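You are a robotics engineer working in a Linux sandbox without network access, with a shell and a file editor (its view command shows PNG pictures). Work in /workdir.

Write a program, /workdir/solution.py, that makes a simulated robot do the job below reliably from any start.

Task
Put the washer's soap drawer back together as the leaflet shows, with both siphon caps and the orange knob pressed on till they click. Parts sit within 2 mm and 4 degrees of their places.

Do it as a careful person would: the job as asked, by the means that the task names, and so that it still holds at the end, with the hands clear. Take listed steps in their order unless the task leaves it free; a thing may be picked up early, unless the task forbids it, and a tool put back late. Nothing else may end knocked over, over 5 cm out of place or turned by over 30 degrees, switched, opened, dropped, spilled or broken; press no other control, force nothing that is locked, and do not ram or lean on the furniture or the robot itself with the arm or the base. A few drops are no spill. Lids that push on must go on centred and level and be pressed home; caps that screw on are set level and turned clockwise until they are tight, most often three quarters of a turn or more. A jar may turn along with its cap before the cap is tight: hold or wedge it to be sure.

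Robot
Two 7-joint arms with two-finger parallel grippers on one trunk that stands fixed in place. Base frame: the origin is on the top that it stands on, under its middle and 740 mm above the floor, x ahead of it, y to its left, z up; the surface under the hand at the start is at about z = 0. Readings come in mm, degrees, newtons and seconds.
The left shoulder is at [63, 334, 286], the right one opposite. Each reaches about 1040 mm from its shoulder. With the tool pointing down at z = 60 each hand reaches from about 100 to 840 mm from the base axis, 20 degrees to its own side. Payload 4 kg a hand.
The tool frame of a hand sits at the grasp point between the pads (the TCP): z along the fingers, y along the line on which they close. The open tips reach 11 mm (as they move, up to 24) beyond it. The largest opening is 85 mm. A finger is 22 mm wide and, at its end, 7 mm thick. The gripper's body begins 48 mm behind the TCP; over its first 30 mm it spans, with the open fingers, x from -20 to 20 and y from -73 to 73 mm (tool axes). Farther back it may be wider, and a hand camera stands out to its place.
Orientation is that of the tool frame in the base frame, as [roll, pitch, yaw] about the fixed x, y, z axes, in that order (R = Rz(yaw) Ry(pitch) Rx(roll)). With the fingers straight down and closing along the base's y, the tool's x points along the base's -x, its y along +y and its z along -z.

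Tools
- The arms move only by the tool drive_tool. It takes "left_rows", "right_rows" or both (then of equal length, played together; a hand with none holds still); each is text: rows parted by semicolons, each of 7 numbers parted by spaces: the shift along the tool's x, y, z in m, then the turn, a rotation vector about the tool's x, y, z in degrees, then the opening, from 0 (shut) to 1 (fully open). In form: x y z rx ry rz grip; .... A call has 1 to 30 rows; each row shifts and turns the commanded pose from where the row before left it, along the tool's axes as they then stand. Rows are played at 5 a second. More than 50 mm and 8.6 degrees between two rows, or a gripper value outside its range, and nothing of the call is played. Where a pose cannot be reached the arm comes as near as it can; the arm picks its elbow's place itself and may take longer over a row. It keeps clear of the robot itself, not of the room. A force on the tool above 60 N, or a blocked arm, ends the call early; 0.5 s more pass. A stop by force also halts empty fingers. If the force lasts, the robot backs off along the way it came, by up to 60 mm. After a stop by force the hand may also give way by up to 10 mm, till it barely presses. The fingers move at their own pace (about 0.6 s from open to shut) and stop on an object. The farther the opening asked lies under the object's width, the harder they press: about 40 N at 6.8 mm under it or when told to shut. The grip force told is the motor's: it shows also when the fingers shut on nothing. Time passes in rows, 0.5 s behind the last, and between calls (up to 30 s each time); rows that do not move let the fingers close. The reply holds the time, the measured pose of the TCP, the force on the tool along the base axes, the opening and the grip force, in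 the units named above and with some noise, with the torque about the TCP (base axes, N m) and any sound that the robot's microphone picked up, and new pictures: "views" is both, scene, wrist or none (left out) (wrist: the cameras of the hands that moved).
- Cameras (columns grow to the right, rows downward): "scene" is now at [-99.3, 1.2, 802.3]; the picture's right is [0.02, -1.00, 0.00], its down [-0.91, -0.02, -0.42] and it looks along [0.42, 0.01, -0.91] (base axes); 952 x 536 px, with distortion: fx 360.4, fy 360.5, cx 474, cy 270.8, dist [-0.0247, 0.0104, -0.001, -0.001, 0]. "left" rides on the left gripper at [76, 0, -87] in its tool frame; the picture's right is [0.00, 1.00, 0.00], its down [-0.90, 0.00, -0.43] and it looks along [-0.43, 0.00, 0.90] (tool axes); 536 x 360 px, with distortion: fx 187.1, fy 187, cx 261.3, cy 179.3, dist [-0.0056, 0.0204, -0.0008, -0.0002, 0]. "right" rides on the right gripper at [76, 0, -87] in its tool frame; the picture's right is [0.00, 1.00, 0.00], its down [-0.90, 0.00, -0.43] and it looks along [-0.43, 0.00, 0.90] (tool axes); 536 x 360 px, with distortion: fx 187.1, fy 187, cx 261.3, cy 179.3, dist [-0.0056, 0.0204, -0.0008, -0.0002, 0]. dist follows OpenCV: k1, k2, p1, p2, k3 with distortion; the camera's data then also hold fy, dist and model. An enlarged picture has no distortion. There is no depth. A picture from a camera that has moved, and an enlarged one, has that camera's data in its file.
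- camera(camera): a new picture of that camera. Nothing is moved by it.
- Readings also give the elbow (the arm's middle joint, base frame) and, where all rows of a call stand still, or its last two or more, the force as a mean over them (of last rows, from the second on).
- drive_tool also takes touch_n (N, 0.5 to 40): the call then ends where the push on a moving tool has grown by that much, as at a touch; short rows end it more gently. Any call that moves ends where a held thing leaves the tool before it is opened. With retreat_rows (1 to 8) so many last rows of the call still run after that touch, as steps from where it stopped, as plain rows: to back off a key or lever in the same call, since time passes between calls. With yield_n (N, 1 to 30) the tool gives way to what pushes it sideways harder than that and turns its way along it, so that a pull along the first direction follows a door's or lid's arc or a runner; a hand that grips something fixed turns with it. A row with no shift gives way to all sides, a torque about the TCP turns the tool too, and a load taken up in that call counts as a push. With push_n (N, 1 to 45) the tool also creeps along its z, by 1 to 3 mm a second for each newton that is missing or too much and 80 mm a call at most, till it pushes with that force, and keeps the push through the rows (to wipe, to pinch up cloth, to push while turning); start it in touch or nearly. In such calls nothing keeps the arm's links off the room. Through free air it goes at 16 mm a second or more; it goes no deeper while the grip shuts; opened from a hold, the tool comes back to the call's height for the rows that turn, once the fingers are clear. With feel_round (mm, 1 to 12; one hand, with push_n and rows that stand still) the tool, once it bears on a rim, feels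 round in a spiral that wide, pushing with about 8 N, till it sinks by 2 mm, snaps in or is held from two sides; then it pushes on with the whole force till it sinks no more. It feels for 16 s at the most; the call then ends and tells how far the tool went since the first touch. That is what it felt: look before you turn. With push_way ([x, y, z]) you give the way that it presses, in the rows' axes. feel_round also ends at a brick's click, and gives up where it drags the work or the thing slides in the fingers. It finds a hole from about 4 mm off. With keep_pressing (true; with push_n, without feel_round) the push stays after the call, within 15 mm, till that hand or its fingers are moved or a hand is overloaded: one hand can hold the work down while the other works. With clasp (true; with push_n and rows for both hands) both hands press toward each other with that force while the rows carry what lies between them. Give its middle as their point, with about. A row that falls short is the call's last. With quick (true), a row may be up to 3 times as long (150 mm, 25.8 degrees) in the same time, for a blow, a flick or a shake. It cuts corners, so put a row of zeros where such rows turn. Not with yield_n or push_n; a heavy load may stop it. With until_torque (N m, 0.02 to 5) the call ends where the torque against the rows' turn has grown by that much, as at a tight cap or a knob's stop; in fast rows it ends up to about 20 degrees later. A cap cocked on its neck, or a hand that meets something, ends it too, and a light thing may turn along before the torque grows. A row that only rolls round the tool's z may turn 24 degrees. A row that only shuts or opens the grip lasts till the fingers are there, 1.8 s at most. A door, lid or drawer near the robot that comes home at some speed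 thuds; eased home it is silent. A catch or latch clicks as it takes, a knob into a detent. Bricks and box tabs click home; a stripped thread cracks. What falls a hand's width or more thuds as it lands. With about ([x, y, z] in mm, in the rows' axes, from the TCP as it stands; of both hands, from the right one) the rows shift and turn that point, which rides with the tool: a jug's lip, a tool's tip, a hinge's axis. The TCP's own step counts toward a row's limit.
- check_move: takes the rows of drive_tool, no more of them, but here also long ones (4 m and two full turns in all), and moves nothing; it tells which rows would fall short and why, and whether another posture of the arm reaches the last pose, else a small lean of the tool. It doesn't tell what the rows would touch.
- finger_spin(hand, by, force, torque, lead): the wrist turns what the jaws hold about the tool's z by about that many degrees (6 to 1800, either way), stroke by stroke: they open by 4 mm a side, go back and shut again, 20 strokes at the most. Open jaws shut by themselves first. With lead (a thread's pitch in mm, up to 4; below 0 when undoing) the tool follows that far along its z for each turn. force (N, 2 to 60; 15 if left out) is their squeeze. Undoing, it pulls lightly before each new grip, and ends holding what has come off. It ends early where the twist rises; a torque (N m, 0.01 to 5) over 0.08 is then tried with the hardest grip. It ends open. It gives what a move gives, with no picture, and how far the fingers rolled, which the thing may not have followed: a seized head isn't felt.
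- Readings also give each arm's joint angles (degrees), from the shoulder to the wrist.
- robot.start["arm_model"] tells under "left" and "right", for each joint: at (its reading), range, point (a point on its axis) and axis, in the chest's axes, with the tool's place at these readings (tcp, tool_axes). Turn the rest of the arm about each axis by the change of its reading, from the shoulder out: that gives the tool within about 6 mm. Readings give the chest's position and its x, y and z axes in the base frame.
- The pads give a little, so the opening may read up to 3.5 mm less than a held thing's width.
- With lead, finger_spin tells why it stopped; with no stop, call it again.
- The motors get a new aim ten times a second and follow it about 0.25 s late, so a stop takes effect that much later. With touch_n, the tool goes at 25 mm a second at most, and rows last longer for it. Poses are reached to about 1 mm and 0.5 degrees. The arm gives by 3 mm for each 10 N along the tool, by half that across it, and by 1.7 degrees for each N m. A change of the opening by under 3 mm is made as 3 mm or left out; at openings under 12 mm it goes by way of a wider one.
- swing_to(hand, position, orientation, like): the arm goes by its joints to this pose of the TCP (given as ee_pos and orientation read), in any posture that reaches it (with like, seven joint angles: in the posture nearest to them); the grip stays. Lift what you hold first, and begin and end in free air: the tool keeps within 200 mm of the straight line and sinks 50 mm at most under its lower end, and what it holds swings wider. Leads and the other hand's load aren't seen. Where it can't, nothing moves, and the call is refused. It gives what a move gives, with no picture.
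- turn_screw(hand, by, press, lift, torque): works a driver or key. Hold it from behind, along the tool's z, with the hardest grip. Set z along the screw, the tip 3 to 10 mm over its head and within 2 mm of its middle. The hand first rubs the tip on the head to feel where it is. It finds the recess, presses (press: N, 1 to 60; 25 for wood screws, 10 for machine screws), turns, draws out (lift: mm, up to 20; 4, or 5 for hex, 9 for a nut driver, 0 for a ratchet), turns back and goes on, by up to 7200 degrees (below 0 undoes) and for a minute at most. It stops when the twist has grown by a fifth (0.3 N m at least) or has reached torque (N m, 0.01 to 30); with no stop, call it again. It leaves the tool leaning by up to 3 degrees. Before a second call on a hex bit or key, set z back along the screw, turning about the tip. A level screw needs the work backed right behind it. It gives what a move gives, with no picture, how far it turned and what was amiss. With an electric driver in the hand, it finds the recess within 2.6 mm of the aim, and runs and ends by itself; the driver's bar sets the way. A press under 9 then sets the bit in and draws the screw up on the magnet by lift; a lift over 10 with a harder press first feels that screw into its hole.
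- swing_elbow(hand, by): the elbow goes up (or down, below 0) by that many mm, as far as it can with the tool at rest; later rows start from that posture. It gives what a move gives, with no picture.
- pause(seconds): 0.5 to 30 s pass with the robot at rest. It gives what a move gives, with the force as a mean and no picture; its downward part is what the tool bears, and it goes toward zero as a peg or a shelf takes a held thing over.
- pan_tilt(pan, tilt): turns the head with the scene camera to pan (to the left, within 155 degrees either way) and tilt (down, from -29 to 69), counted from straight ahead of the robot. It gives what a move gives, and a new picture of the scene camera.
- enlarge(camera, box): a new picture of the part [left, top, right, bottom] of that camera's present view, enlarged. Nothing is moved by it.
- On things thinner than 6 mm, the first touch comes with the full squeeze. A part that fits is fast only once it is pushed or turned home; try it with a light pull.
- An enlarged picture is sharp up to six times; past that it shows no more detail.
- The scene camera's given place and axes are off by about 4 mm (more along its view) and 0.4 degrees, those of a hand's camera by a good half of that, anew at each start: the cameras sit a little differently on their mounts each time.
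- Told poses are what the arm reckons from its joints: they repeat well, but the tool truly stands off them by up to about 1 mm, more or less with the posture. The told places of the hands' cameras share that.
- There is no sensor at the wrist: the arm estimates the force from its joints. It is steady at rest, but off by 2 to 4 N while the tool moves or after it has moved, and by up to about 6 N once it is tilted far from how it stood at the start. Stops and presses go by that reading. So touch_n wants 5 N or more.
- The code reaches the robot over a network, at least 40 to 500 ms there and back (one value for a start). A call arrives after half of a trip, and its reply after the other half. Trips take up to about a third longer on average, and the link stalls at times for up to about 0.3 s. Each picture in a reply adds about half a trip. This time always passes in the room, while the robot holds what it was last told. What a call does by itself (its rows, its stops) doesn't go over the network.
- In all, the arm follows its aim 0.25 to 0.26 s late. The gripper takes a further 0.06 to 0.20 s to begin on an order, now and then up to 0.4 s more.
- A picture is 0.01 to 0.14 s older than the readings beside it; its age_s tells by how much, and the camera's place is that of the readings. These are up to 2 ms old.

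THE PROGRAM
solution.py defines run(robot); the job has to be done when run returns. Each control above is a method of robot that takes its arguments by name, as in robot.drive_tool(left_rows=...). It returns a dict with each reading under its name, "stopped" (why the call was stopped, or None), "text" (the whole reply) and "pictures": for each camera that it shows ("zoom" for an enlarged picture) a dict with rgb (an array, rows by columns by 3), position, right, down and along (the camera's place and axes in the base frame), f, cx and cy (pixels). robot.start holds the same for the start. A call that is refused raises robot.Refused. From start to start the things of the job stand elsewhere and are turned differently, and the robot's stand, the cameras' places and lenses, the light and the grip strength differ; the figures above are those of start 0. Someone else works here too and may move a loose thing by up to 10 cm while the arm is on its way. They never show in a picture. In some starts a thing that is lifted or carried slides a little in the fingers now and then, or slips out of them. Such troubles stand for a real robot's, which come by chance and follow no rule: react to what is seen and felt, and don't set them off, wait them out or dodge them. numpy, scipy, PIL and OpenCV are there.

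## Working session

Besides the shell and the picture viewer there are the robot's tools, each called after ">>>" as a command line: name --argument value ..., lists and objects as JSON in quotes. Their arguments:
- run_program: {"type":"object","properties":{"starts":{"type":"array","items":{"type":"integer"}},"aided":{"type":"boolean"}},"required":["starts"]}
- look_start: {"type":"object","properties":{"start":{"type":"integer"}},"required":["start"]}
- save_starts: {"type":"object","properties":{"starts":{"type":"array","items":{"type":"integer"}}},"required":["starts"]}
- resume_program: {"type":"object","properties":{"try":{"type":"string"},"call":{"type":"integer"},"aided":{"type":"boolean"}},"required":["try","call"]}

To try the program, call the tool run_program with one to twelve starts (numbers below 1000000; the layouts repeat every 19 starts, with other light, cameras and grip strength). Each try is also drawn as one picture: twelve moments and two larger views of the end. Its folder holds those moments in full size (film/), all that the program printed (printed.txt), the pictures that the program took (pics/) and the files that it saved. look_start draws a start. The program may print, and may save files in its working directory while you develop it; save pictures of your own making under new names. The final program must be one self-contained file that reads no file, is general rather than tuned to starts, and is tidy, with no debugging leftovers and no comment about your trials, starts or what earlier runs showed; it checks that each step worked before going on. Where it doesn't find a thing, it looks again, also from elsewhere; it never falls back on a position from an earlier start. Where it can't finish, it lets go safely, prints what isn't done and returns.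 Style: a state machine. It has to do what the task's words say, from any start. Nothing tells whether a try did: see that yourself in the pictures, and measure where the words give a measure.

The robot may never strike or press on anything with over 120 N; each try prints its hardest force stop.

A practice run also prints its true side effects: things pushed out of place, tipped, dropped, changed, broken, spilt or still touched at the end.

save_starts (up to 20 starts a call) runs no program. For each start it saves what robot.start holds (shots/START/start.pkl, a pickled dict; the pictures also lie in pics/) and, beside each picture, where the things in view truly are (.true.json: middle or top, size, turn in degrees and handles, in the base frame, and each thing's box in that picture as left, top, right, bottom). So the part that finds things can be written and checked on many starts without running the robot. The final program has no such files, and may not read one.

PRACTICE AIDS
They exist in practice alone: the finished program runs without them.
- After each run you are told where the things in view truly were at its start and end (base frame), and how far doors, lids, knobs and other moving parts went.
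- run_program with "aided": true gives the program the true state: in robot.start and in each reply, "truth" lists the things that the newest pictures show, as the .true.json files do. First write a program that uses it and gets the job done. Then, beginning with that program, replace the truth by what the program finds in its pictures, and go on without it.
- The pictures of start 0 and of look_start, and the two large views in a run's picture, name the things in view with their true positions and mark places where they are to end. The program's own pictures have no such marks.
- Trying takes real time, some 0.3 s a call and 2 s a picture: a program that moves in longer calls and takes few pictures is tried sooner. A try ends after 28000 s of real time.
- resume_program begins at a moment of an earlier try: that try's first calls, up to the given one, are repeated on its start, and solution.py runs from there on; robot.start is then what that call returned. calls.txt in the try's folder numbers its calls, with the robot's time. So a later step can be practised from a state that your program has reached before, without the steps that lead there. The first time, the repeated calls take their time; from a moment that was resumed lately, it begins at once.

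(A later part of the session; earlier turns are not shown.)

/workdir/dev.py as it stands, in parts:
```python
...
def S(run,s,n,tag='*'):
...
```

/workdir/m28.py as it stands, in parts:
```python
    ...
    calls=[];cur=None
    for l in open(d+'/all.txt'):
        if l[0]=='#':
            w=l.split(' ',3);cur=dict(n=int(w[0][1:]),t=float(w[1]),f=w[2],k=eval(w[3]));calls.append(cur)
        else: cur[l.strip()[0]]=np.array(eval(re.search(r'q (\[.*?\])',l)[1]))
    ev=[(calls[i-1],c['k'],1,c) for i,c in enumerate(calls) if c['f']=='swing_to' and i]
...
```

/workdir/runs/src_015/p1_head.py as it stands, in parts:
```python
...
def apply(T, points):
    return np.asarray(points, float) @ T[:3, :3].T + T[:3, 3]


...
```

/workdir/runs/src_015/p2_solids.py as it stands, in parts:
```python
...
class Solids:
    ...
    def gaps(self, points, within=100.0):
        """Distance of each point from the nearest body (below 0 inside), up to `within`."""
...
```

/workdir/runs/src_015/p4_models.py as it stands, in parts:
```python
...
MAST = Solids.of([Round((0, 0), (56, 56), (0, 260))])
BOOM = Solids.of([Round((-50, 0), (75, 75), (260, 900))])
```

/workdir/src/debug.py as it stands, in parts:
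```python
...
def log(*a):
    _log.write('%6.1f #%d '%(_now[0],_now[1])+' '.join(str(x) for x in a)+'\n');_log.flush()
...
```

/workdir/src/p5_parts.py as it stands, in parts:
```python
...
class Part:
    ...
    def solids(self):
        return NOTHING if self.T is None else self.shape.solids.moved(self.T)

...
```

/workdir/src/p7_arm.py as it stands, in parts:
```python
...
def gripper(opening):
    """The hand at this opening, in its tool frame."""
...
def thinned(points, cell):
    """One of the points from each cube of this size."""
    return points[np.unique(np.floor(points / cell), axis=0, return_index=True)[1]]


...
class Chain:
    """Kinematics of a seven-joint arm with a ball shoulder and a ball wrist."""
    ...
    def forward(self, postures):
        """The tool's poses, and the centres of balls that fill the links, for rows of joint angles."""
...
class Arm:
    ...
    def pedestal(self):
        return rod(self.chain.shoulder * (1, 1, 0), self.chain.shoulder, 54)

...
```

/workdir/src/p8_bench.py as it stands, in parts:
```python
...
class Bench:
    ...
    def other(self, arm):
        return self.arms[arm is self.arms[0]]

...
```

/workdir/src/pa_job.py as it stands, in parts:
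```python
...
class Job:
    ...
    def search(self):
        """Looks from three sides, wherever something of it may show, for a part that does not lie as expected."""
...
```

>>> run_program --starts '[0,3,6,9,11,2,10,15,1,4,7,18]' --aided true

```text
start 0: the program ran to its end; ended at 119 s after 55 calls; force stops 0; side effects: drawer gate is still touched; picture: runs/016_start0/film.png
truly, at the start (base frame, mm): long grey divider middle [320.0, 265.0, 34.0], turned -90.0 degrees; short white divider middle [365.0, 375.0, 34.0], turned -90.0 degrees; green liquid gate middle [265.0, 375.0, 41.0], turned -90.0 degrees; blue softener cover middle [362.0, -85.0, 23.0], turned -90.0 degrees; white drawer front middle [148.0, -148.0, 41.0], turned 109.0 degrees; blue siphon cap middle [339.0, -157.0, 19.0], turned 132.0 degrees; yellow siphon cap middle [402.0, -294.0, 10.0], turned 41.0 degrees; orange release knob middle [388.0, -227.0, 20.0], turned 60.0 degrees; soap drawer leaflet middle [584.0, 101.0, 133.0], turned -91.0 degrees; soap drawer tub middle [319.0, 90.0, 37.0], turned -90.0 degrees; green work board middle [320.0, 90.0, 12.0], turned -90.0 degrees
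truly, at the end (base frame, mm): long grey divider middle [320.0, 265.0, 34.0], turned -90.0 degrees; short white divider middle [365.0, 375.0, 34.0], turned -90.0 degrees; green liquid gate middle [182.0, 202.0, 147.0], turned -41.0 degrees; blue softener cover middle [362.0, -85.0, 23.0], turned -90.0 degrees; white drawer front middle [148.0, -148.0, 41.0], turned 109.0 degrees; blue siphon cap middle [339.0, -157.0, 19.0], turned 132.0 degrees; yellow siphon cap middle [402.0, -294.0, 10.0], turned 41.0 degrees; orange release knob middle [388.0, -227.0, 20.0], turned 60.0 degrees; soap drawer tub middle [319.0, 90.0, 37.0], turned -90.0 degrees; green work board middle [320.0, 90.0, 12.0], turned -90.0 degrees; soap drawer leaflet middle [584.0, 101.0, 133.0], turned -91.0 degrees

start 3: the program ran to its end; ended at 174 s after 80 calls; force stops 0; side effects: none; picture: runs/016_start3/film.png
truly, at the start (base frame, mm): long grey divider middle [272.0, 251.0, 15.0], turned -82.0 degrees; short white divider middle [315.0, 325.0, 34.0], turned -90.0 degrees; green liquid gate middle [215.0, 325.0, 41.0], turned -90.0 degrees; blue softener cover middle [376.0, -157.0, 23.0], turned -173.0 degrees; white drawer front middle [172.0, -200.0, 45.0], turned -90.0 degrees; blue siphon cap middle [341.0, -298.0, 19.0], turned -165.0 degrees; yellow siphon cap middle [388.0, -352.0, 10.0], turned 142.0 degrees; orange release knob middle [243.0, -315.0, 20.0], turned 17.0 degrees; soap drawer leaflet middle [540.0, 46.0, 133.0], turned -90.0 degrees; soap drawer tub middle [269.0, 40.0, 37.0], turned -90.0 degrees; green work board middle [270.0, 40.0, 12.0], turned -90.0 degrees
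truly, at the end (base frame, mm): long grey divider middle [272.0, 251.0, 15.0], turned -82.0 degrees; short white divider middle [315.0, 325.0, 34.0], turned -90.0 degrees; green liquid gate middle [249.0, -173.0, 11.0], turned 178.0 degrees; blue softener cover middle [376.0, -157.0, 23.0], turned -173.0 degrees; white drawer front middle [172.0, -200.0, 45.0], turned -90.0 degrees; blue siphon cap middle [341.0, -298.0, 19.0], turned -165.0 degrees; yellow siphon cap middle [388.0, -352.0, 10.0], turned 142.0 degrees; orange release knob middle [243.0, -315.0, 20.0], turned 17.0 degrees; soap drawer tub middle [269.0, 40.0, 37.0], turned -90.0 degrees; green work board middle [270.0, 40.0, 12.0], turned -90.0 degrees; soap drawer leaflet middle [540.0, 46.0, 133.0], turned -90.0 degrees

start 6: the program ran to its end; ended at 118 s after 55 calls; force stops 0; side effects: drawer gate is still touched; picture: runs/016_start6/film.png
truly, at the start (base frame, mm): long grey divider middle [320.0, 265.0, 34.0], turned -90.0 degrees; short white divider middle [365.0, 375.0, 34.0], turned -90.0 degrees; green liquid gate middle [265.0, 375.0, 41.0], turned -90.0 degrees; blue softener cover middle [362.0, -85.0, 23.0], turned -90.0 degrees; white drawer front middle [222.0, -150.0, 45.0], turned -90.0 degrees; blue siphon cap middle [394.0, -308.0, 10.0], turned 75.0 degrees; yellow siphon cap middle [417.0, -254.0, 19.0], turned 89.0 degrees; orange release knob middle [288.0, -264.0, 20.0], turned 62.0 degrees; soap drawer leaflet middle [590.0, 90.0, 133.0], turned -90.0 degrees; soap drawer tub middle [319.0, 90.0, 37.0], turned -90.0 degrees; green work board middle [320.0, 90.0, 12.0], turned -90.0 degrees
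truly, at the end (base frame, mm): long grey divider middle [320.0, 265.0, 34.0], turned -90.0 degrees; short white divider middle [365.0, 375.0, 34.0], turned -90.0 degrees; green liquid gate middle [182.0, 202.0, 148.0], turned -41.0 degrees; blue softener cover middle [362.0, -85.0, 23.0], turned -90.0 degrees; white drawer front middle [222.0, -150.0, 45.0], turned -90.0 degrees; blue siphon cap middle [394.0, -308.0, 10.0], turned 75.0 degrees; yellow siphon cap middle [417.0, -254.0, 19.0], turned 89.0 degrees; orange release knob middle [288.0, -264.0, 20.0], turned 62.0 degrees; soap drawer tub middle [319.0, 90.0, 37.0], turned -90.0 degrees; green work board middle [320.0, 90.0, 12.0], turned -90.0 degrees; soap drawer leaflet middle [590.0, 90.0, 133.0], turned -90.0 degrees

start 9: the program ran to its end; ended at 119 s after 54 calls; force stops 0; side effects: drawer gate is still touched; picture: runs/016_start9/film.png
truly, at the start (base frame, mm): long grey divider middle [369.0, 205.0, 21.0], turned -90.0 degrees; short white divider middle [365.0, 375.0, 34.0], turned -90.0 degrees; green liquid gate middle [265.0, 375.0, 41.0], turned -90.0 degrees; blue softener cover middle [432.0, -104.0, 23.0], turned -177.0 degrees; white drawer front middle [99.0, -150.0, 36.0], turned 95.0 degrees; blue siphon cap middle [280.0, -223.0, 19.0], turned 68.0 degrees; yellow siphon cap middle [348.0, -287.0, 10.0], turned -176.0 degrees; orange release knob middle [429.0, -220.0, 20.0], turned -83.0 degrees; soap drawer leaflet middle [593.0, 90.0, 133.0], turned -90.0 degrees; soap drawer tub middle [319.0, 90.0, 37.0], turned -90.0 degrees; green work board middle [320.0, 90.0, 12.0], turned -90.0 degrees
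truly, at the end (base frame, mm): long grey divider middle [369.0, 205.0, 21.0], turned -90.0 degrees; short white divider middle [365.0, 375.0, 34.0], turned -90.0 degrees; green liquid gate middle [180.0, 203.0, 143.0], turned -41.0 degrees; blue softener cover middle [432.0, -104.0, 23.0], turned -177.0 degrees; white drawer front middle [99.0, -150.0, 36.0], turned 95.0 degrees; blue siphon cap middle [280.0, -223.0, 19.0], turned 68.0 degrees; yellow siphon cap middle [348.0, -287.0, 10.0], turned -176.0 degrees; orange release knob middle [429.0, -220.0, 20.0], turned -83.0 degrees; soap drawer tub middle [319.0, 90.0, 37.0], turned -90.0 degrees; green work board middle [320.0, 90.0, 12.0], turned -90.0 degrees; soap drawer leaflet middle [593.0, 90.0, 133.0], turned -90.0 degrees

start 11: the program ran to its end; ended at 954 s after 378 calls; force stops 0; side effects: none; picture: runs/016_start11/film.png
truly, at the start (base frame, mm): long grey divider middle [320.0, 215.0, 34.0], turned -90.0 degrees; short white divider middle [365.0, 325.0, 34.0], turned -90.0 degrees; green liquid gate middle [265.0, 325.0, 41.0], turned -90.0 degrees; blue softener cover middle [362.0, -135.0, 23.0], turned -90.0 degrees; white drawer front middle [222.0, -200.0, 45.0], turned -90.0 degrees; blue siphon cap middle [433.0, -356.0, 10.0], turned 167.0 degrees; yellow siphon cap middle [352.0, -209.0, 19.0], turned 0.0 degrees; orange release knob middle [288.0, -337.0, 12.0], turned -177.0 degrees; soap drawer leaflet middle [580.0, 30.0, 133.0], turned -90.0 degrees; soap drawer tub middle [319.0, 40.0, 37.0], turned -90.0 degrees; green work board middle [320.0, 40.0, 12.0], turned -90.0 degrees
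truly, at the end (base frame, mm): long grey divider middle [320.0, 215.0, 34.0], turned -90.0 degrees; short white divider middle [365.0, 325.0, 34.0], turned -90.0 degrees; green liquid gate middle [108.0, 162.0, 2.0], turned -90.0 degrees; blue softener cover middle [362.0, -135.0, 23.0], turned -90.0 degrees; white drawer front middle [222.0, -200.0, 45.0], turned -90.0 degrees; blue siphon cap middle [433.0, -356.0, 10.0], turned 167.0 degrees; yellow siphon cap middle [352.0, -209.0, 19.0], turned 0.0 degrees; orange release knob middle [288.0, -337.0, 12.0], turned -177.0 degrees; soap drawer tub middle [319.0, 40.0, 37.0], turned -90.0 degrees; green work board middle [320.0, 40.0, 12.0], turned -90.0 degrees

start 2: the program ran to its end; ended at 372 s after 167 calls; force stops 0; side effects: none; picture: runs/016_start2/film.png
truly, at the start (base frame, mm): long grey divider middle [320.0, 165.0, 34.0], turned -90.0 degrees; short white divider middle [365.0, 275.0, 34.0], turned -90.0 degrees; green liquid gate middle [265.0, 275.0, 41.0], turned -90.0 degrees; blue softener cover middle [362.0, -185.0, 23.0], turned -90.0 degrees; white drawer front middle [222.0, -250.0, 45.0], turned -90.0 degrees; blue siphon cap middle [315.0, -256.0, 19.0], turned 91.0 degrees; yellow siphon cap middle [352.0, -267.0, 19.0], turned 164.0 degrees; orange release knob middle [445.0, -311.0, 20.0], turned 126.0 degrees; soap drawer tub middle [319.0, -10.0, 37.0], turned -90.0 degrees; soap drawer leaflet middle [590.0, -5.0, 133.0], turned -89.0 degrees; green work board middle [320.0, -10.0, 12.0], turned -90.0 degrees
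truly, at the end (base frame, mm): long grey divider middle [320.0, 165.0, 34.0], turned -90.0 degrees; short white divider middle [69.0, 217.0, 2.0], turned -59.0 degrees; green liquid gate middle [265.0, 275.0, 41.0], turned -90.0 degrees; blue softener cover middle [362.0, -185.0, 23.0], turned -90.0 degrees; white drawer front middle [222.0, -250.0, 45.0], turned -90.0 degrees; blue siphon cap middle [315.0, -256.0, 19.0], turned 91.0 degrees; yellow siphon cap middle [352.0, -267.0, 19.0], turned 164.0 degrees; orange release knob middle [445.0, -311.0, 20.0], turned 126.0 degrees; soap drawer tub middle [319.0, -10.0, 37.0], turned -90.0 degrees; green work board middle [320.0, -10.0, 12.0], turned -90.0 degrees

start 10: the program ran to its end; ended at 847 s after 378 calls; force stops 0; side effects: none; picture: runs/016_start10/film.png
truly, at the start (base frame, mm): long grey divider middle [270.0, 215.0, 34.0], turned -90.0 degrees; short white divider middle [315.0, 325.0, 34.0], turned -90.0 degrees; green liquid gate middle [215.0, 325.0, 41.0], turned -90.0 degrees; blue softener cover middle [312.0, -135.0, 23.0], turned -90.0 degrees; white drawer front middle [172.0, -200.0, 45.0], turned -90.0 degrees; blue siphon cap middle [273.0, -226.0, 19.0], turned -46.0 degrees; yellow siphon cap middle [400.0, -270.0, 19.0], turned 0.0 degrees; orange release knob middle [404.0, -333.0, 15.0], turned 149.0 degrees; soap drawer leaflet middle [534.0, 54.0, 133.0], turned -88.0 degrees; soap drawer tub middle [269.0, 40.0, 37.0], turned -90.0 degrees; green work board middle [270.0, 40.0, 12.0], turned -90.0 degrees
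truly, at the end (base frame, mm): long grey divider middle [270.0, 215.0, 34.0], turned -90.0 degrees; short white divider middle [60.0, 159.0, 2.0], turned 60.0 degrees; green liquid gate middle [215.0, 325.0, 41.0], turned -90.0 degrees; blue softener cover middle [312.0, -135.0, 23.0], turned -90.0 degrees; white drawer front middle [172.0, -200.0, 45.0], turned -90.0 degrees; blue siphon cap middle [273.0, -226.0, 19.0], turned -46.0 degrees; yellow siphon cap middle [400.0, -270.0, 19.0], turned 0.0 degrees; orange release knob middle [404.0, -333.0, 15.0], turned 149.0 degrees; soap drawer tub middle [269.0, 40.0, 37.0], turned -90.0 degrees; green work board middle [270.0, 40.0, 12.0], turned -90.0 degrees

start 15: the program ran to its end; ended at 918 s after 385 calls; force stops 0; side effects: none; picture: runs/016_start15/film.png
truly, at the start (base frame, mm): long grey divider middle [270.0, 215.0, 34.0], turned -90.0 degrees; short white divider middle [315.0, 325.0, 34.0], turned -90.0 degrees; green liquid gate middle [215.0, 325.0, 41.0], turned -90.0 degrees; blue softener cover middle [312.0, -135.0, 23.0], turned -90.0 degrees; white drawer front middle [172.0, -200.0, 45.0], turned -90.0 degrees; blue siphon cap middle [316.0, -234.0, 19.0], turned -117.0 degrees; yellow siphon cap middle [402.0, -301.0, 19.0], turned -2.0 degrees; orange release knob middle [242.0, -307.0, 20.0], turned -123.0 degrees; soap drawer leaflet middle [535.0, 54.0, 133.0], turned -91.0 degrees; soap drawer tub middle [269.0, 40.0, 37.0], turned -90.0 degrees; green work board middle [270.0, 40.0, 12.0], turned -90.0 degrees
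truly, at the end (base frame, mm): long grey divider middle [270.0, 215.0, 34.0], turned -90.0 degrees; short white divider middle [81.0, 181.0, 2.0], turned 90.0 degrees; green liquid gate middle [215.0, 325.0, 41.0], turned -90.0 degrees; blue softener cover middle [312.0, -135.0, 23.0], turned -90.0 degrees; white drawer front middle [172.0, -200.0, 45.0], turned -90.0 degrees; blue siphon cap middle [316.0, -234.0, 19.0], turned -117.0 degrees; yellow siphon cap middle [402.0, -301.0, 19.0], turned -2.0 degrees; orange release knob middle [242.0, -307.0, 20.0], turned -123.0 degrees; soap drawer tub middle [269.0, 40.0, 37.0], turned -90.0 degrees; green work board middle [270.0, 40.0, 12.0], turned -90.0 degrees

start 1: the program ran to its end; ended at 838 s after 356 calls; force stops 0; side effects: none; picture: runs/016_start1/film.png
truly, at the start (base frame, mm): long grey divider middle [320.0, 215.0, 34.0], turned -90.0 degrees; short white divider middle [365.0, 325.0, 34.0], turned -90.0 degrees; green liquid gate middle [265.0, 325.0, 41.0], turned -90.0 degrees; blue softener cover middle [362.0, -135.0, 23.0], turned -90.0 degrees; white drawer front middle [222.0, -200.0, 45.0], turned -90.0 degrees; blue siphon cap middle [424.0, -358.0, 10.0], turned -94.0 degrees; yellow siphon cap middle [518.0, -335.0, 10.0], turned 172.0 degrees; orange release knob middle [377.0, -236.0, 20.0], turned 26.0 degrees; soap drawer leaflet middle [581.0, 54.0, 133.0], turned -92.0 degrees; soap drawer tub middle [319.0, 40.0, 37.0], turned -90.0 degrees; green work board middle [320.0, 40.0, 12.0], turned -90.0 degrees
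truly, at the end (base frame, mm): long grey divider middle [93.0, 162.0, 6.0], turned -60.0 degrees; short white divider middle [365.0, 325.0, 34.0], turned -90.0 degrees; green liquid gate middle [265.0, 325.0, 41.0], turned -90.0 degrees; blue softener cover middle [362.0, -135.0, 23.0], turned -90.0 degrees; white drawer front middle [222.0, -200.0, 45.0], turned -90.0 degrees; blue siphon cap middle [424.0, -358.0, 10.0], turned -94.0 degrees; yellow siphon cap middle [518.0, -335.0, 10.0], turned 172.0 degrees; orange release knob middle [377.0, -236.0, 20.0], turned 26.0 degrees; soap drawer tub middle [319.0, 40.0, 37.0], turned -90.0 degrees; green work board middle [320.0, 40.0, 12.0], turned -90.0 degrees

start 4: the program ran to its end; ended at 831 s after 386 calls; force stops 0; side effects: none; picture: runs/016_start4/film.png
truly, at the start (base frame, mm): long grey divider middle [320.0, 265.0, 34.0], turned -90.0 degrees; short white divider middle [365.0, 375.0, 34.0], turned -90.0 degrees; green liquid gate middle [265.0, 375.0, 41.0], turned -90.0 degrees; blue softener cover middle [362.0, -85.0, 23.0], turned -90.0 degrees; white drawer front middle [117.0, -149.0, 36.0], turned -91.0 degrees; blue siphon cap middle [512.0, -242.0, 10.0], turned -163.0 degrees; yellow siphon cap middle [443.0, -183.0, 19.0], turned -118.0 degrees; orange release knob middle [368.0, -306.0, 11.0], turned 119.0 degrees; soap drawer tub middle [319.0, 90.0, 37.0], turned -90.0 degrees; soap drawer leaflet middle [590.0, 90.0, 133.0], turned -90.0 degrees; green work board middle [320.0, 90.0, 12.0], turned -90.0 degrees
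truly, at the end (base frame, mm): long grey divider middle [90.0, 211.0, 6.0], turned -119.0 degrees; short white divider middle [365.0, 375.0, 34.0], turned -90.0 degrees; green liquid gate middle [265.0, 375.0, 41.0], turned -90.0 degrees; blue softener cover middle [362.0, -85.0, 23.0], turned -90.0 degrees; white drawer front middle [117.0, -149.0, 36.0], turned -91.0 degrees; blue siphon cap middle [512.0, -242.0, 10.0], turned -163.0 degrees; yellow siphon cap middle [443.0, -183.0, 19.0], turned -118.0 degrees; orange release knob middle [368.0, -306.0, 11.0], turned 119.0 degrees; soap drawer tub middle [319.0, 90.0, 37.0], turned -90.0 degrees; green work board middle [320.0, 90.0, 12.0], turned -90.0 degrees

start 7: the program ran to its end; ended at 104 s after 48 calls; force stops 0; side effects: none; picture: runs/016_start7/film.png
truly, at the start (base frame, mm): long grey divider middle [355.0, 185.0, 22.0], turned 68.0 degrees; short white divider middle [365.0, 325.0, 34.0], turned -90.0 degrees; green liquid gate middle [265.0, 325.0, 41.0], turned -90.0 degrees; blue softener cover middle [362.0, -135.0, 23.0], turned -90.0 degrees; white drawer front middle [244.0, -287.0, 45.0], turned -94.0 degrees; blue siphon cap middle [433.0, -344.0, 10.0], turned -113.0 degrees; yellow siphon cap middle [472.0, -271.0, 15.0], turned 8.0 degrees; orange release knob middle [326.0, -314.0, 20.0], turned 146.0 degrees; soap drawer leaflet middle [582.0, 26.0, 133.0], turned -91.0 degrees; soap drawer tub middle [319.0, 40.0, 37.0], turned -90.0 degrees; green work board middle [320.0, 40.0, 12.0], turned -90.0 degrees
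truly, at the end (base frame, mm): long grey divider middle [426.0, 489.0, 6.0], turned -4.0 degrees; short white divider middle [365.0, 325.0, 34.0], turned -90.0 degrees; green liquid gate middle [265.0, 325.0, 41.0], turned -90.0 degrees; blue softener cover middle [362.0, -135.0, 23.0], turned -90.0 degrees; white drawer front middle [244.0, -287.0, 45.0], turned -94.0 degrees; blue siphon cap middle [433.0, -344.0, 10.0], turned -113.0 degrees; yellow siphon cap middle [472.0, -271.0, 15.0], turned 8.0 degrees; orange release knob middle [326.0, -314.0, 20.0], turned 146.0 degrees

start 18: the program ran to its end; ended at 871 s after 381 calls; force stops 0; side effects: none; picture: runs/016_start18/film.png
truly, at the start (base frame, mm): long grey divider middle [270.0, 265.0, 34.0], turned -90.0 degrees; short white divider middle [315.0, 375.0, 34.0], turned -90.0 degrees; green liquid gate middle [215.0, 375.0, 41.0], turned -90.0 degrees; blue softener cover middle [285.0, -103.0, 23.0], turned 90.0 degrees; white drawer front middle [172.0, -150.0, 45.0], turned -90.0 degrees; blue siphon cap middle [397.0, -165.0, 19.0], turned 139.0 degrees; yellow siphon cap middle [347.0, -316.0, 10.0], turned -173.0 degrees; orange release knob middle [239.0, -183.0, 20.0], turned -73.0 degrees; soap drawer leaflet middle [541.0, 67.0, 133.0], turned -92.0 degrees; soap drawer tub middle [269.0, 90.0, 37.0], turned -90.0 degrees; green work board middle [270.0, 90.0, 12.0], turned -90.0 degrees
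truly, at the end (base frame, mm): long grey divider middle [376.0, 532.0, 6.0], turned -30.0 degrees; short white divider middle [315.0, 375.0, 34.0], turned -90.0 degrees; green liquid gate middle [215.0, 375.0, 41.0], turned -90.0 degrees; blue softener cover middle [291.0, -102.0, 23.0], turned 91.0 degrees; white drawer front middle [172.0, -150.0, 45.0], turned -89.0 degrees; blue siphon cap middle [397.0, -165.0, 19.0], turned 139.0 degrees; yellow siphon cap middle [347.0, -316.0, 10.0], turned -173.0 degrees; orange release knob middle [233.0, -185.0, 20.0], turned -72.0 degrees; navy hand towel middle [412.0, -746.0, 384.0], its own corners [[400.0, -548.0, 210.0], [404.0, -935.0, 219.0], [416.0, -946.0, 212.0], [428.0, -568.0, 219.0]], 6% lying open
```

```bash
cd /workdir && grep -h TRIAL runs/016_start*/log.txt | sed -E 's/.*TRIAL //' | sort | cut -c1-110; for s in 0 3 7 2; do echo == $s; tail -7 runs/016_start$s/log.txt | cut -c1-160; done
```

```text
green w 65 sink 0.0 sq 3.5 clr 0.5 slant 0 tilt 90 OK w 64.7 off [0.9 0.8]
green w 65 sink 0.0 sq 8.0 clr 0.6 slant 0 tilt 90 OK w 64.8 off [1.3 1.2]
green w 65 sink 2.5 sq 3.5 clr 0.4 slant 1 tilt 91 OK w 64.8 off [0.5 0.6]
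green w 65 sink 2.5 sq 8.0 clr 0.6 slant 0 tilt 90 OK w 64.8 off [2.7 0.8]
green w 65 sink 4.5 sq 3.5 clr 0.5 slant 0 tilt 90 OK w 64.8 off [0.6 0.7]
green w 65 sink 4.5 sq 8.0 clr 0.5 slant 0 tilt 90 OK w 64.8 off [1.7 0.5]
green w 78 sink 0.0 sq 8.0 clr 0.5 slant 0 tilt 90 OK w 78.4 off [1.8 1. ]
green w 78 sink 0.0 sq 8.0 clr 0.5 slant 0 tilt 90 OK w 78.4 off [1.9 0.9]
green w 78 sink 0.0 sq 8.0 clr 0.6 slant 0 tilt 90 OK w 78.4 off [1.1 0.4]
green w 78 sink 2.5 sq 3.5 clr 1.7 slant 2 tilt 92 OK w 78.4 off [1.3 2.7]
green w 78 sink 2.5 sq 8.0 clr 0.4 slant 7 tilt 84 OK w 78.8 off [1.2 1.2]
long  w 11 sink 0.0 sq 3.5 clr 9.5 slant 2 tilt 90 OK w 10.9 off [0.2 0.6]
long  w 11 sink 0.0 sq 3.5 clr 9.7 slant 3 tilt 92 FAIL  it slipped out of the fingers
long  w 11 sink 0.0 sq 8.0 clr 9.1 slant 2 tilt 90 OK w 10.9 off [0.9 0.1]
long  w 11 sink 0.0 sq 8.0 clr 9.2 slant 15 tilt 90 OK w 10.9 off [1.2 0.2]
long  w 11 sink 2.5 sq 3.5 clr 27.7 slant 9 tilt 129 OK w 10.7 off [1.1 0.4]
long  w 11 sink 2.5 sq 3.5 clr 9.0 slant 2 tilt 90 OK w 10.9 off [1.1 0.2]
long  w 11 sink 2.5 sq 3.5 clr 9.1 slant 2 tilt 90 OK w 10.9 off [0.5 0.1]
long  w 11 sink 2.5 sq 3.5 clr 9.1 slant 2 tilt 90 OK w 10.9 off [0.5 0.3]
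long  w 11 sink 2.5 sq 3.5 clr 9.2 slant 2 tilt 90 OK w 10.7 off [1.8 0.4]
long  w 11 sink 2.5 sq 3.5 clr 9.3 slant 15 tilt 90 OK w 10.9 off [1.8 0.5]
long  w 11 sink 2.5 sq 8.0 clr 18.1 slant 9 tilt 66 FAIL  it slipped out of the fingers
long  w 11 sink 2.5 sq 8.0 clr 9.1 slant 2 tilt 90 OK w 10.9 off [1.3 0.4]
long  w 11 sink 2.5 sq 8.0 clr 9.3 slant 15 tilt 90 OK w 10.9 off [1.4 1.7]
long  w 11 sink 4.5 sq 3.5 clr 17.8 slant 5 tilt 70 OK w 10.7 off [1.4 0.7]
long  w 11 sink 4.5 sq 3.5 clr 9.1 slant 2 tilt 90 OK w 10.7 off [1.7 0.6]
long  w 11 sink 4.5 sq 3.5 clr 9.2 slant 15 tilt 90 FAIL  it slipped out of the fingers
long  w 11 sink 4.5 sq 8.0 clr 9.0 slant 2 tilt 90 OK w 10.9 off [0.3 0.5]
long  w 11 sink 4.5 sq 8.0 clr 9.0 slant 2 tilt 90 OK w 10.9 off [1.5 0.7]
long  w 11 sink 4.5 sq 8.0 clr 9.1 slant 2 tilt 90 OK w 10.7 off [1.3 0.5]
long  w 11 sink 4.5 sq 8.0 clr 9.5 slant 3 tilt 88 OK w 10.7 off [1.2 1.8]
long  w 51 sink 0.0 sq 3.5 clr 1.7 slant 2 tilt 90 OK w 50.9 off [0. 0.]
long  w 51 sink 0.0 sq 3.5 clr 1.7 slant 2 tilt 90 OK w 50.9 off [0.6 0.5]
long  w 51 sink 0.0 sq 8.0 clr 1.6 slant 2 tilt 90 OK w 50.8 off [0.7 0.1]
long  w 51 sink 0.0 sq 8.0 clr 1.6 slant 2 tilt 90 OK w 51.2 off [3.4 3.1]
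long  w 51 sink 2.5 sq 3.5 clr 1.9 slant 15 tilt 75 OK w 51.1 off [2.9 0.7]
long  w 51 sink 2.5 sq 3.5 clr 2.7 slant 2 tilt 90 FAIL  it slipped out of the fingers
long  w 51 sink 2.5 sq 3.5 clr 2.7 slant 2 tilt 90 OK w 50.9 off [2.3 0.3]
long  w 51 sink 2.5 sq 8.0 clr 1.6 slant 2 tilt 90 OK w 51.2 off [1.2 0.9]
long  w 51 sink 2.5 sq 8.0 clr 1.6 slant 2 tilt 90 OK w 51.2 off [2.8 1. ]
long  w 51 sink 4.5 sq 3.5 clr 0.1 slant 2 tilt 90 OK w 50.8 off [1.3 0.6]
long  w 51 sink 4.5 sq 3.5 clr 1.6 slant 2 tilt 90 OK w 50.9 off [2.6 0.2]
short w 51 sink 0.0 sq 3.5 clr 0.5 slant 0 tilt 90 OK w 50.8 off [0.9 0.6]
short w 51 sink 0.0 sq 3.5 clr 0.5 slant 0 tilt 90 OK w 50.8 off [1.  0.6]
short w 51 sink 0.0 sq 3.5 clr 0.7 slant 0 tilt 90 OK w 50.8 off [1.4 1. ]
short w 51 sink 0.0 sq 8.0 clr 0.5 slant 0 tilt 90 OK w 50.4 off [1.2 0.7]
short w 51 sink 0.0 sq 8.0 clr 0.5 slant 1 tilt 90 OK w 50.4 off [2.3 0.7]
short w 51 sink 0.0 sq 8.0 clr 0.6 slant 0 tilt 90 OK w 50.8 off [1.6 0.6]
short w 51 sink 0.0 sq 8.0 clr 0.7 slant 0 tilt 90 OK w 50.8 off [1.1 0.9]
short w 51 sink 2.5 sq 3.5 clr 0.5 slant 0 tilt 90 OK w 50.8 off [1.4 0.8]
short w 51 sink 2.5 sq 3.5 clr 0.6 slant 0 tilt 90 OK w 50.8 off [1.9 1.2]
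short w 51 sink 2.5 sq 3.5 clr 0.7 slant 0 tilt 90 OK w 50.8 off [1.6 0.7]
short w 51 sink 2.5 sq 8.0 clr 0.5 slant 0 tilt 90 OK w 50.8 off [1.1 0.8]
short w 51 sink 2.5 sq 8.0 clr 0.5 slant 0 tilt 90 OK w 50.8 off [1.4 0.2]
short w 51 sink 4.5 sq 3.5 clr 0.6 slant 0 tilt 90 OK w 50.8 off [0.6 0.4]
short w 51 sink 4.5 sq 8.0 clr 0.6 slant 0 tilt 90 OK w 50.8 off [0.8 0.7]
short w 51 sink 4.5 sq 8.0 clr 0.6 slant 0 tilt 90 OK w 50.8 off [1.  0.2]
short w 51 sink 4.5 sq 8.0 clr 1.1 slant 7 tilt 84 OK w 51.3 off [1.1 0.7]
short w 78 sink 0.0 sq 8.0 clr 0.2 slant 8 tilt 83 OK w 78.5 off [2.4 1.3]
short w 78 sink 0.0 sq 8.0 clr 0.5 slant 0 tilt 90 OK w 78.5 off [0.9 0.3]
short w 78 sink 0.0 sq 8.0 clr 0.5 slant 0 tilt 90 OK w 78.5 off [1.9 0.5]
short w 78 sink 2.5 sq 3.5 clr 0.5 slant 0 tilt 90 OK w 78.5 off [1.6 0.5]
short w 78 sink 2.5 sq 3.5 clr 0.6 slant 0 tilt 90 OK w 78.5 off [1.5 0.4]
short w 78 sink 2.5 sq 8.0 clr 0.2 slant 6 tilt 88 OK w 78.8 off [1.8 1.6]
short w 78 sink 4.5 sq 8.0 clr 0.5 slant 0 tilt 90 OK w 78.5 off [1.  0.2]
== 0
    state = state()
  File "solution.py", line 2352, in recover
    done('FAIL '+open('log.txt').read().rsplit('SETBACK',1)[1].split('\n')[0]);return rec(s)
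                 ~~~~~~~~~~~~~~~~~~~~~~~~~~~~~~~~~~~~~~~~~~^^^
IndexError: list index out of range

 118.8 #47 END real 182 cpu 17
== 3
    state = state()
  File "solution.py", line 2352, in recover
    done('FAIL '+open('log.txt').read().rsplit('SETBACK',1)[1].split('\n')[0]);return rec(s)
                 ~~~~~~~~~~~~~~~~~~~~~~~~~~~~~~~~~~~~~~~~~~^^^
IndexError: list index out of range

 173.7 #80 END real 257 cpu 31
== 7
    state = state()
  File "solution.py", line 2352, in recover
    done('FAIL '+open('log.txt').read().rsplit('SETBACK',1)[1].split('\n')[0]);return rec(s)
                 ~~~~~~~~~~~~~~~~~~~~~~~~~~~~~~~~~~~~~~~~~~^^^
IndexError: list index out of range

 103.6 #48 END real 146 cpu 16
== 2
    state = state()
  File "solution.py", line 2352, in recover
    done('FAIL '+open('log.txt').read().rsplit('SETBACK',1)[1].split('\n')[0]);return rec(s)
                 ~~~~~~~~~~~~~~~~~~~~~~~~~~~~~~~~~~~~~~~~~~^^^
IndexError: list index out of range

 372.2 #167 END real 524 cpu 60
```

```bash
cd /workdir && for s in 0 3 7 2; do echo == $s; grep -v "^ *File\|^    [a-z~]\|^ *~" runs/016_start$s/log.txt | grep -B5 Traceback | cut -c1-200 | head -6; grep -E "^(Setback|.*Error|.*Setback:)" runs/016_start$s/log.txt | head -2; done; for s in 1 4 18; do echo == $s; grep -B4 -A2 "TRIAL.*FAIL" runs/016_start$s/log.txt | grep -E ">|at \{|TRIAL" | sed -E 's/ +/ /g'| cut -c1-200; done
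```

```text
== 0
 107.2 #43    REFUSED swing_to it found no way there; nothing moved {'hand': 'right', 'position': [135.58698951558506, 226.77357651765595, 152.48604210487383], 'orientation': [179.94002470366632, -14.
 112.3 #44    REFUSED swing_to it found no way there; nothing moved {'hand': 'right', 'position': [135.58698951558506, 226.77357651765595, 152.48604210487383], 'orientation': [179.94002470366632, -14.
 115.1 #45    REFUSED swing_to it found no way there; nothing moved {'hand': 'right', 'position': [135.58698951558506, 226.77357651765595, 152.48604210487383], 'orientation': [179.94002470366632, -14.
 117.2 #46    REFUSED swing_to it found no way there; nothing moved {'hand': 'right', 'position': [135.58698951558506, 226.77357651765595, 152.48604210487383], 'orientation': [179.94002470366632, -14.
 118.8 #47    REFUSED swing_to it found no way there; nothing moved {'hand': 'right', 'position': [135.58698951558506, 226.77357651765595, 152.48604210487383], 'orientation': [179.94002470366632, -14.
 118.8 #47 Traceback (most recent call last):
IndexError: list index out of range
== 3
 153.3 #70 TAKE green gate
 156.0 #72    pre sup 0.78 n 183 chg [ 0.06 -0.19  0.01  0.03  0.    0.03] 
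 170.8 #79    load sup 0.93 n 157 chg [ 1.18  0.18  0.02 -0.21 -0.39 -0.14] drift [ 0.  -0.  -0.4] vs grip [ 0.96  0.13  0.32 -0.36 -0.65  0.17] w 64.7 
 170.8 #79    TRIAL green w 65 sink 0.0 sq 3.5 clr 0.5 slant 0 tilt 90 OK w 64.7 off [0.9 0.8]
 173.7 #80    > swing_to right {} stopped (right hand): the held thing left the tool; the commanded pose [] p [249.3, -144.1, 136.5] F [0.0, 0.4, 0.6] w 61.9
 173.7 #80 Traceback (most recent call last):
IndexError: list index out of range
== 7
  77.3 #36 TAKE long divider
  80.1 #38    pre sup 0.91 n 250 chg [ 0.25  0.12  0.02 -0.   -0.01  0.01] 
  96.7 #46    load sup 0.92 n 172 chg [ 3.14  0.58  1.09 -0.26  0.25 -0.44] drift [ 0.  -0.  -0.1] vs grip [ 2.77  0.52  0.8  -0.26 -0.16 -0.62] w 51.1 
  96.7 #46    TRIAL long  w 51 sink 2.5 sq 3.5 clr 1.9 slant 15 tilt 75 OK w 51.1 off [2.9 0.7]
 103.6 #48    > swing_to left {} stopped (left hand): the held thing left the tool; the commanded pose  ['heard: thud'] p [423.7, 479.6, 115.7] F [-0.4, -0.9, 1.7] w 47.1
 103.6 #48 Traceback (most recent call last):
IndexError: list index out of range
== 2
 317.9 #144 INSPECT short divider
 335.1 #151    measure short divider sup 0.53 [248, 163] mid [111.04 129.95   5.81] rot [-23.69  88.95  23.06] drift [-0.7 -0.9 -2.4 -0.6 -1.4  1.1  0.3 -0.3 -0.5]
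 335.1 #151 SEARCH short divider
 362.7 #166    hunt spot [ 63. 211.  30.] truth [69.0, 217.0, 2.0] 90
 362.7 #166    measure short divider sup 0.85 [701, 669] mid [ 69.02 217.71   3.31] rot [-23.67  88.06  24.17] drift [-0.4  0.2 -1.9  0.1 -0.6 -1.2 -0.7  0.1  0.2  0.4 -0.3 -1.4]
 372.2 #167 Traceback (most recent call last):
IndexError: list index out of range
== 1
 470.3 #205 > drive_tool right {} stopped in row 6 (right hand): the held thing left the tool; the comma [] p [51.5, 152.1, 40.1] F [0.9, -0.2, -0.1] w 48.0
 470.3 #205 TRIAL long w 51 sink 2.5 sq 3.5 clr 2.7 slant 2 tilt 90 FAIL it slipped out of the fingers
 756.6 #324 > drive_tool right {} stopped in row 1 (right hand): the held thing left the tool; the comma [] p [81.6, 189.7, 53.6] F [0.8, 0.5, 0.5] w 0.0
 756.6 #324 TRIAL long w 11 sink 4.5 sq 3.5 clr 9.2 slant 15 tilt 90 FAIL it slipped out of the fingers
== 4
== 18
 157.3 #73 > drive_tool right {} stopped in row 6 (right hand): the held thing left the tool; the comma [] p [311.9, 275.0, 115.8] F [-1.4, -1.9, 1.6] w 0.0
 157.3 #73 TRIAL long w 11 sink 2.5 sq 8.0 clr 18.1 slant 9 tilt 66 FAIL it slipped out of the fingers
 542.7 #239 > swing_to right {} stopped (right hand): the held thing left the tool; the commanded pose ['heard: thud'] p [273.9, -91.9, 210.0] F [-0.9, 0.1, 0.5] w 0.0
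 542.7 #239 TRIAL long w 11 sink 0.0 sq 3.5 clr 9.7 slant 3 tilt 92 FAIL it slipped out of the fingers
```

```bash
cd /workdir && cat > m33.py <<'E'
from dev import *
import re
run=int(sys.argv[1]) if 0 else 16
def feats(a,o,q):
    pts=thinned(gripper(20).points,14);T,B=a.chain.forward(q);P=apply(T[0],pts);B=B[0]
    g=lambda S_:(S_.gaps(B[1:],200)-Chain.LINK_RADII[1:])
    return 'l-mast %3d(%d) l-boom %3d(%d) l-other %3d h-mast %3d h-other %3d'%(g(MAST).min(),g(MAST).argmin(),g(BOOM).min(),g(BOOM).argmin(),g(o.solids()).min(),(MAST+BOOM).gaps(P,200).min(),o.solids().gaps(P,200).min())
for d in sorted(glob.glob('runs/016_start*')):
    s=int(d.split('start')[1]);j,b=S(16,s,0,'survey');arms={a.name:a for a in b.arms};calls=[]
    for l in open(d+'/all.txt'):
        if l[0]=='#': cur=dict(n=int(l.split()[0][1:]));calls.append(cur)
        else: cur[l.strip()[0]]=np.array(eval(re.search(r'q (\[.*?\])',l)[1]))
    for l in open(d+'/log.txt'):
        if 'REFUSED swing_to' in l and s not in (6,9):
            n=int(l.split()[1][1:]);k=eval(l[l.index('{'):]);c=[c for c in calls if c['n']<=n][-1]
            a=arms[k['hand']];o=b.other(a);o.joints=c[o.name[0]];o.T=o.chain.forward(o.joints)[0][0];q=np.array(k['like'])
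            print(s,n,a.name[0],'leg %3d'%abs(q-c[a.name[0]]).max(),q.round().astype(int),feats(a,o,q))
E
python3 m33.py | cut -c1-170 | head -40
```

```text
0 40 r leg   8 [ 74  39   0  81 -17  57  85] l-mast 142(4) l-boom  72(4) l-other 103 h-mast 144 h-other   3
0 41 r leg  46 [ 74  39   0  81 -17  57  85] l-mast 142(4) l-boom  72(4) l-other 103 h-mast 144 h-other   3
0 42 r leg  24 [ 74  39   0  81 -17  57  85] l-mast 142(4) l-boom  72(4) l-other 103 h-mast 144 h-other   3
0 43 r leg  12 [ 74  39   0  81 -17  57  85] l-mast 142(4) l-boom  72(4) l-other 103 h-mast 144 h-other   3
0 44 r leg  68 [ 74  39   0  81 -17  57  85] l-mast 142(4) l-boom  72(4) l-other 103 h-mast 144 h-other   3
0 45 r leg  35 [ 74  39   0  81 -17  57  85] l-mast 142(4) l-boom  72(4) l-other 103 h-mast 144 h-other   3
0 46 r leg  18 [ 74  39   0  81 -17  57  85] l-mast 142(4) l-boom  72(4) l-other 103 h-mast 144 h-other   3
0 47 r leg   9 [ 74  39   0  81 -17  57  85] l-mast 142(4) l-boom  72(4) l-other 103 h-mast 144 h-other   3
10 45 r leg  36 [ 37  22 -11  81   7  81  26] l-mast 142(4) l-boom 142(4) l-other 142 h-mast 200 h-other 200
15 50 r leg  36 [ 36  20 -12  83   8  79  10] l-mast 142(4) l-boom 142(4) l-other 142 h-mast 200 h-other 200
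```

```bash
cd /workdir && cat > m34.py <<'E'
from dev import *
import re
out=[]
for d in sorted(glob.glob('runs/01[256]_start*')):
    run,s=int(d[5:8]),int(d.split('start')[1]);j,b=S(run,s,0,'survey');arms={a.name[0]:a for a in b.arms};Q={'l':[],'r':[]}
    for l in open(d+'/all.txt'):
        if l[0]=='#': n=int(l.split()[0][1:]);f=l.split()[2]
        else: Q[l.strip()[0]].append((n,f,eval(re.search(r'q (\[.*?\])',l)[1]),float(l.split()[-1])))
    for h,a in arms.items():
        T=a.chain.forward(np.array([x[2] for x in Q[h]]))[0]
        for t,x in zip(T,Q[h]):
            if t[0,3]>260: continue
            P=apply(t,thinned(gripper(round(max(x[3],0)/10)*10).points,10))
            g=[S_.gaps(P,80).min() for S_ in (MAST,BOOM,a.pedestal(),b.other(a).pedestal())]
            if min(g)<45: out.append((min(g),run,s,x[0],x[1],h,np.round(g),t[:3,3].round()))
for k in range(4):
    print(['mast','boom','own','other'][k])
    for o in sorted(out,key=lambda o:o[6][k])[:5]:
        if o[6][k]<45: print('  ',*o[1:])
E
python3 m34.py; grep -h "fell short\|short of" runs/01[256]_start*/log.txt | cut -c1-250 | head -5
```

```text
mast
   15 10 800 drive_tool r [-5. 75. 80. 80.] [79. 40. 43.]
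   15 10 799 drive_tool r [-2. 78. 80. 80.] [80. 39. 39.]
   15 10 798 drive_tool r [ 2. 80. 80. 80.] [85. 36. 31.]
   15 10 750 swing_to r [ 3. 49. 80. 80.] [102.  19. 117.]
   15 10 754 drive_tool r [ 4. 64. 80. 80.] [96. 27. 86.]
boom
   16 15 251 swing_to r [38. 27. 80. 47.] [ 62. 162. 107.]
   15 1 863 swing_to r [28. 28. 80. 80.] [110. 155. 154.]
   16 10 216 swing_to r [42. 31. 80. 44.] [ 63. 164. 107.]
   16 18 166 drive_tool r [13. 31. 80. 80.] [ 96. -73. 125.]
   15 6 746 drive_tool r [20. 33. 80. 65.] [ 65. 109.  39.]
own
   16 1 275 swing_to l [80. 80.  7. 80.] [-11. 244.  88.]
   16 1 189 swing_to l [80. 80.  8. 80.] [-12. 244.  88.]
   16 1 243 swing_to l [80. 80.  8. 80.] [-12. 243.  88.]
   16 1 84 swing_to l [80. 80.  9. 80.] [-14. 251.  87.]
   16 1 154 swing_to l [80. 80.  9. 80.] [-13. 244.  88.]
other
   16 15 47 drive_tool r [80. 80. 80. -2.] [ 82. 181. 129.]
   16 15 48 drive_tool r [80. 80. 80. -2.] [ 82. 181. 129.]
   16 15 49 drive_tool r [80. 80. 80. -1.] [ 81. 181. 130.]
   16 15 50 drive_tool r [80. 80. 80. -1.] [ 81. 181. 130.]
   16 3 47 drive_tool r [80. 80. 80. -0.] [ 82. 182. 146.]
```

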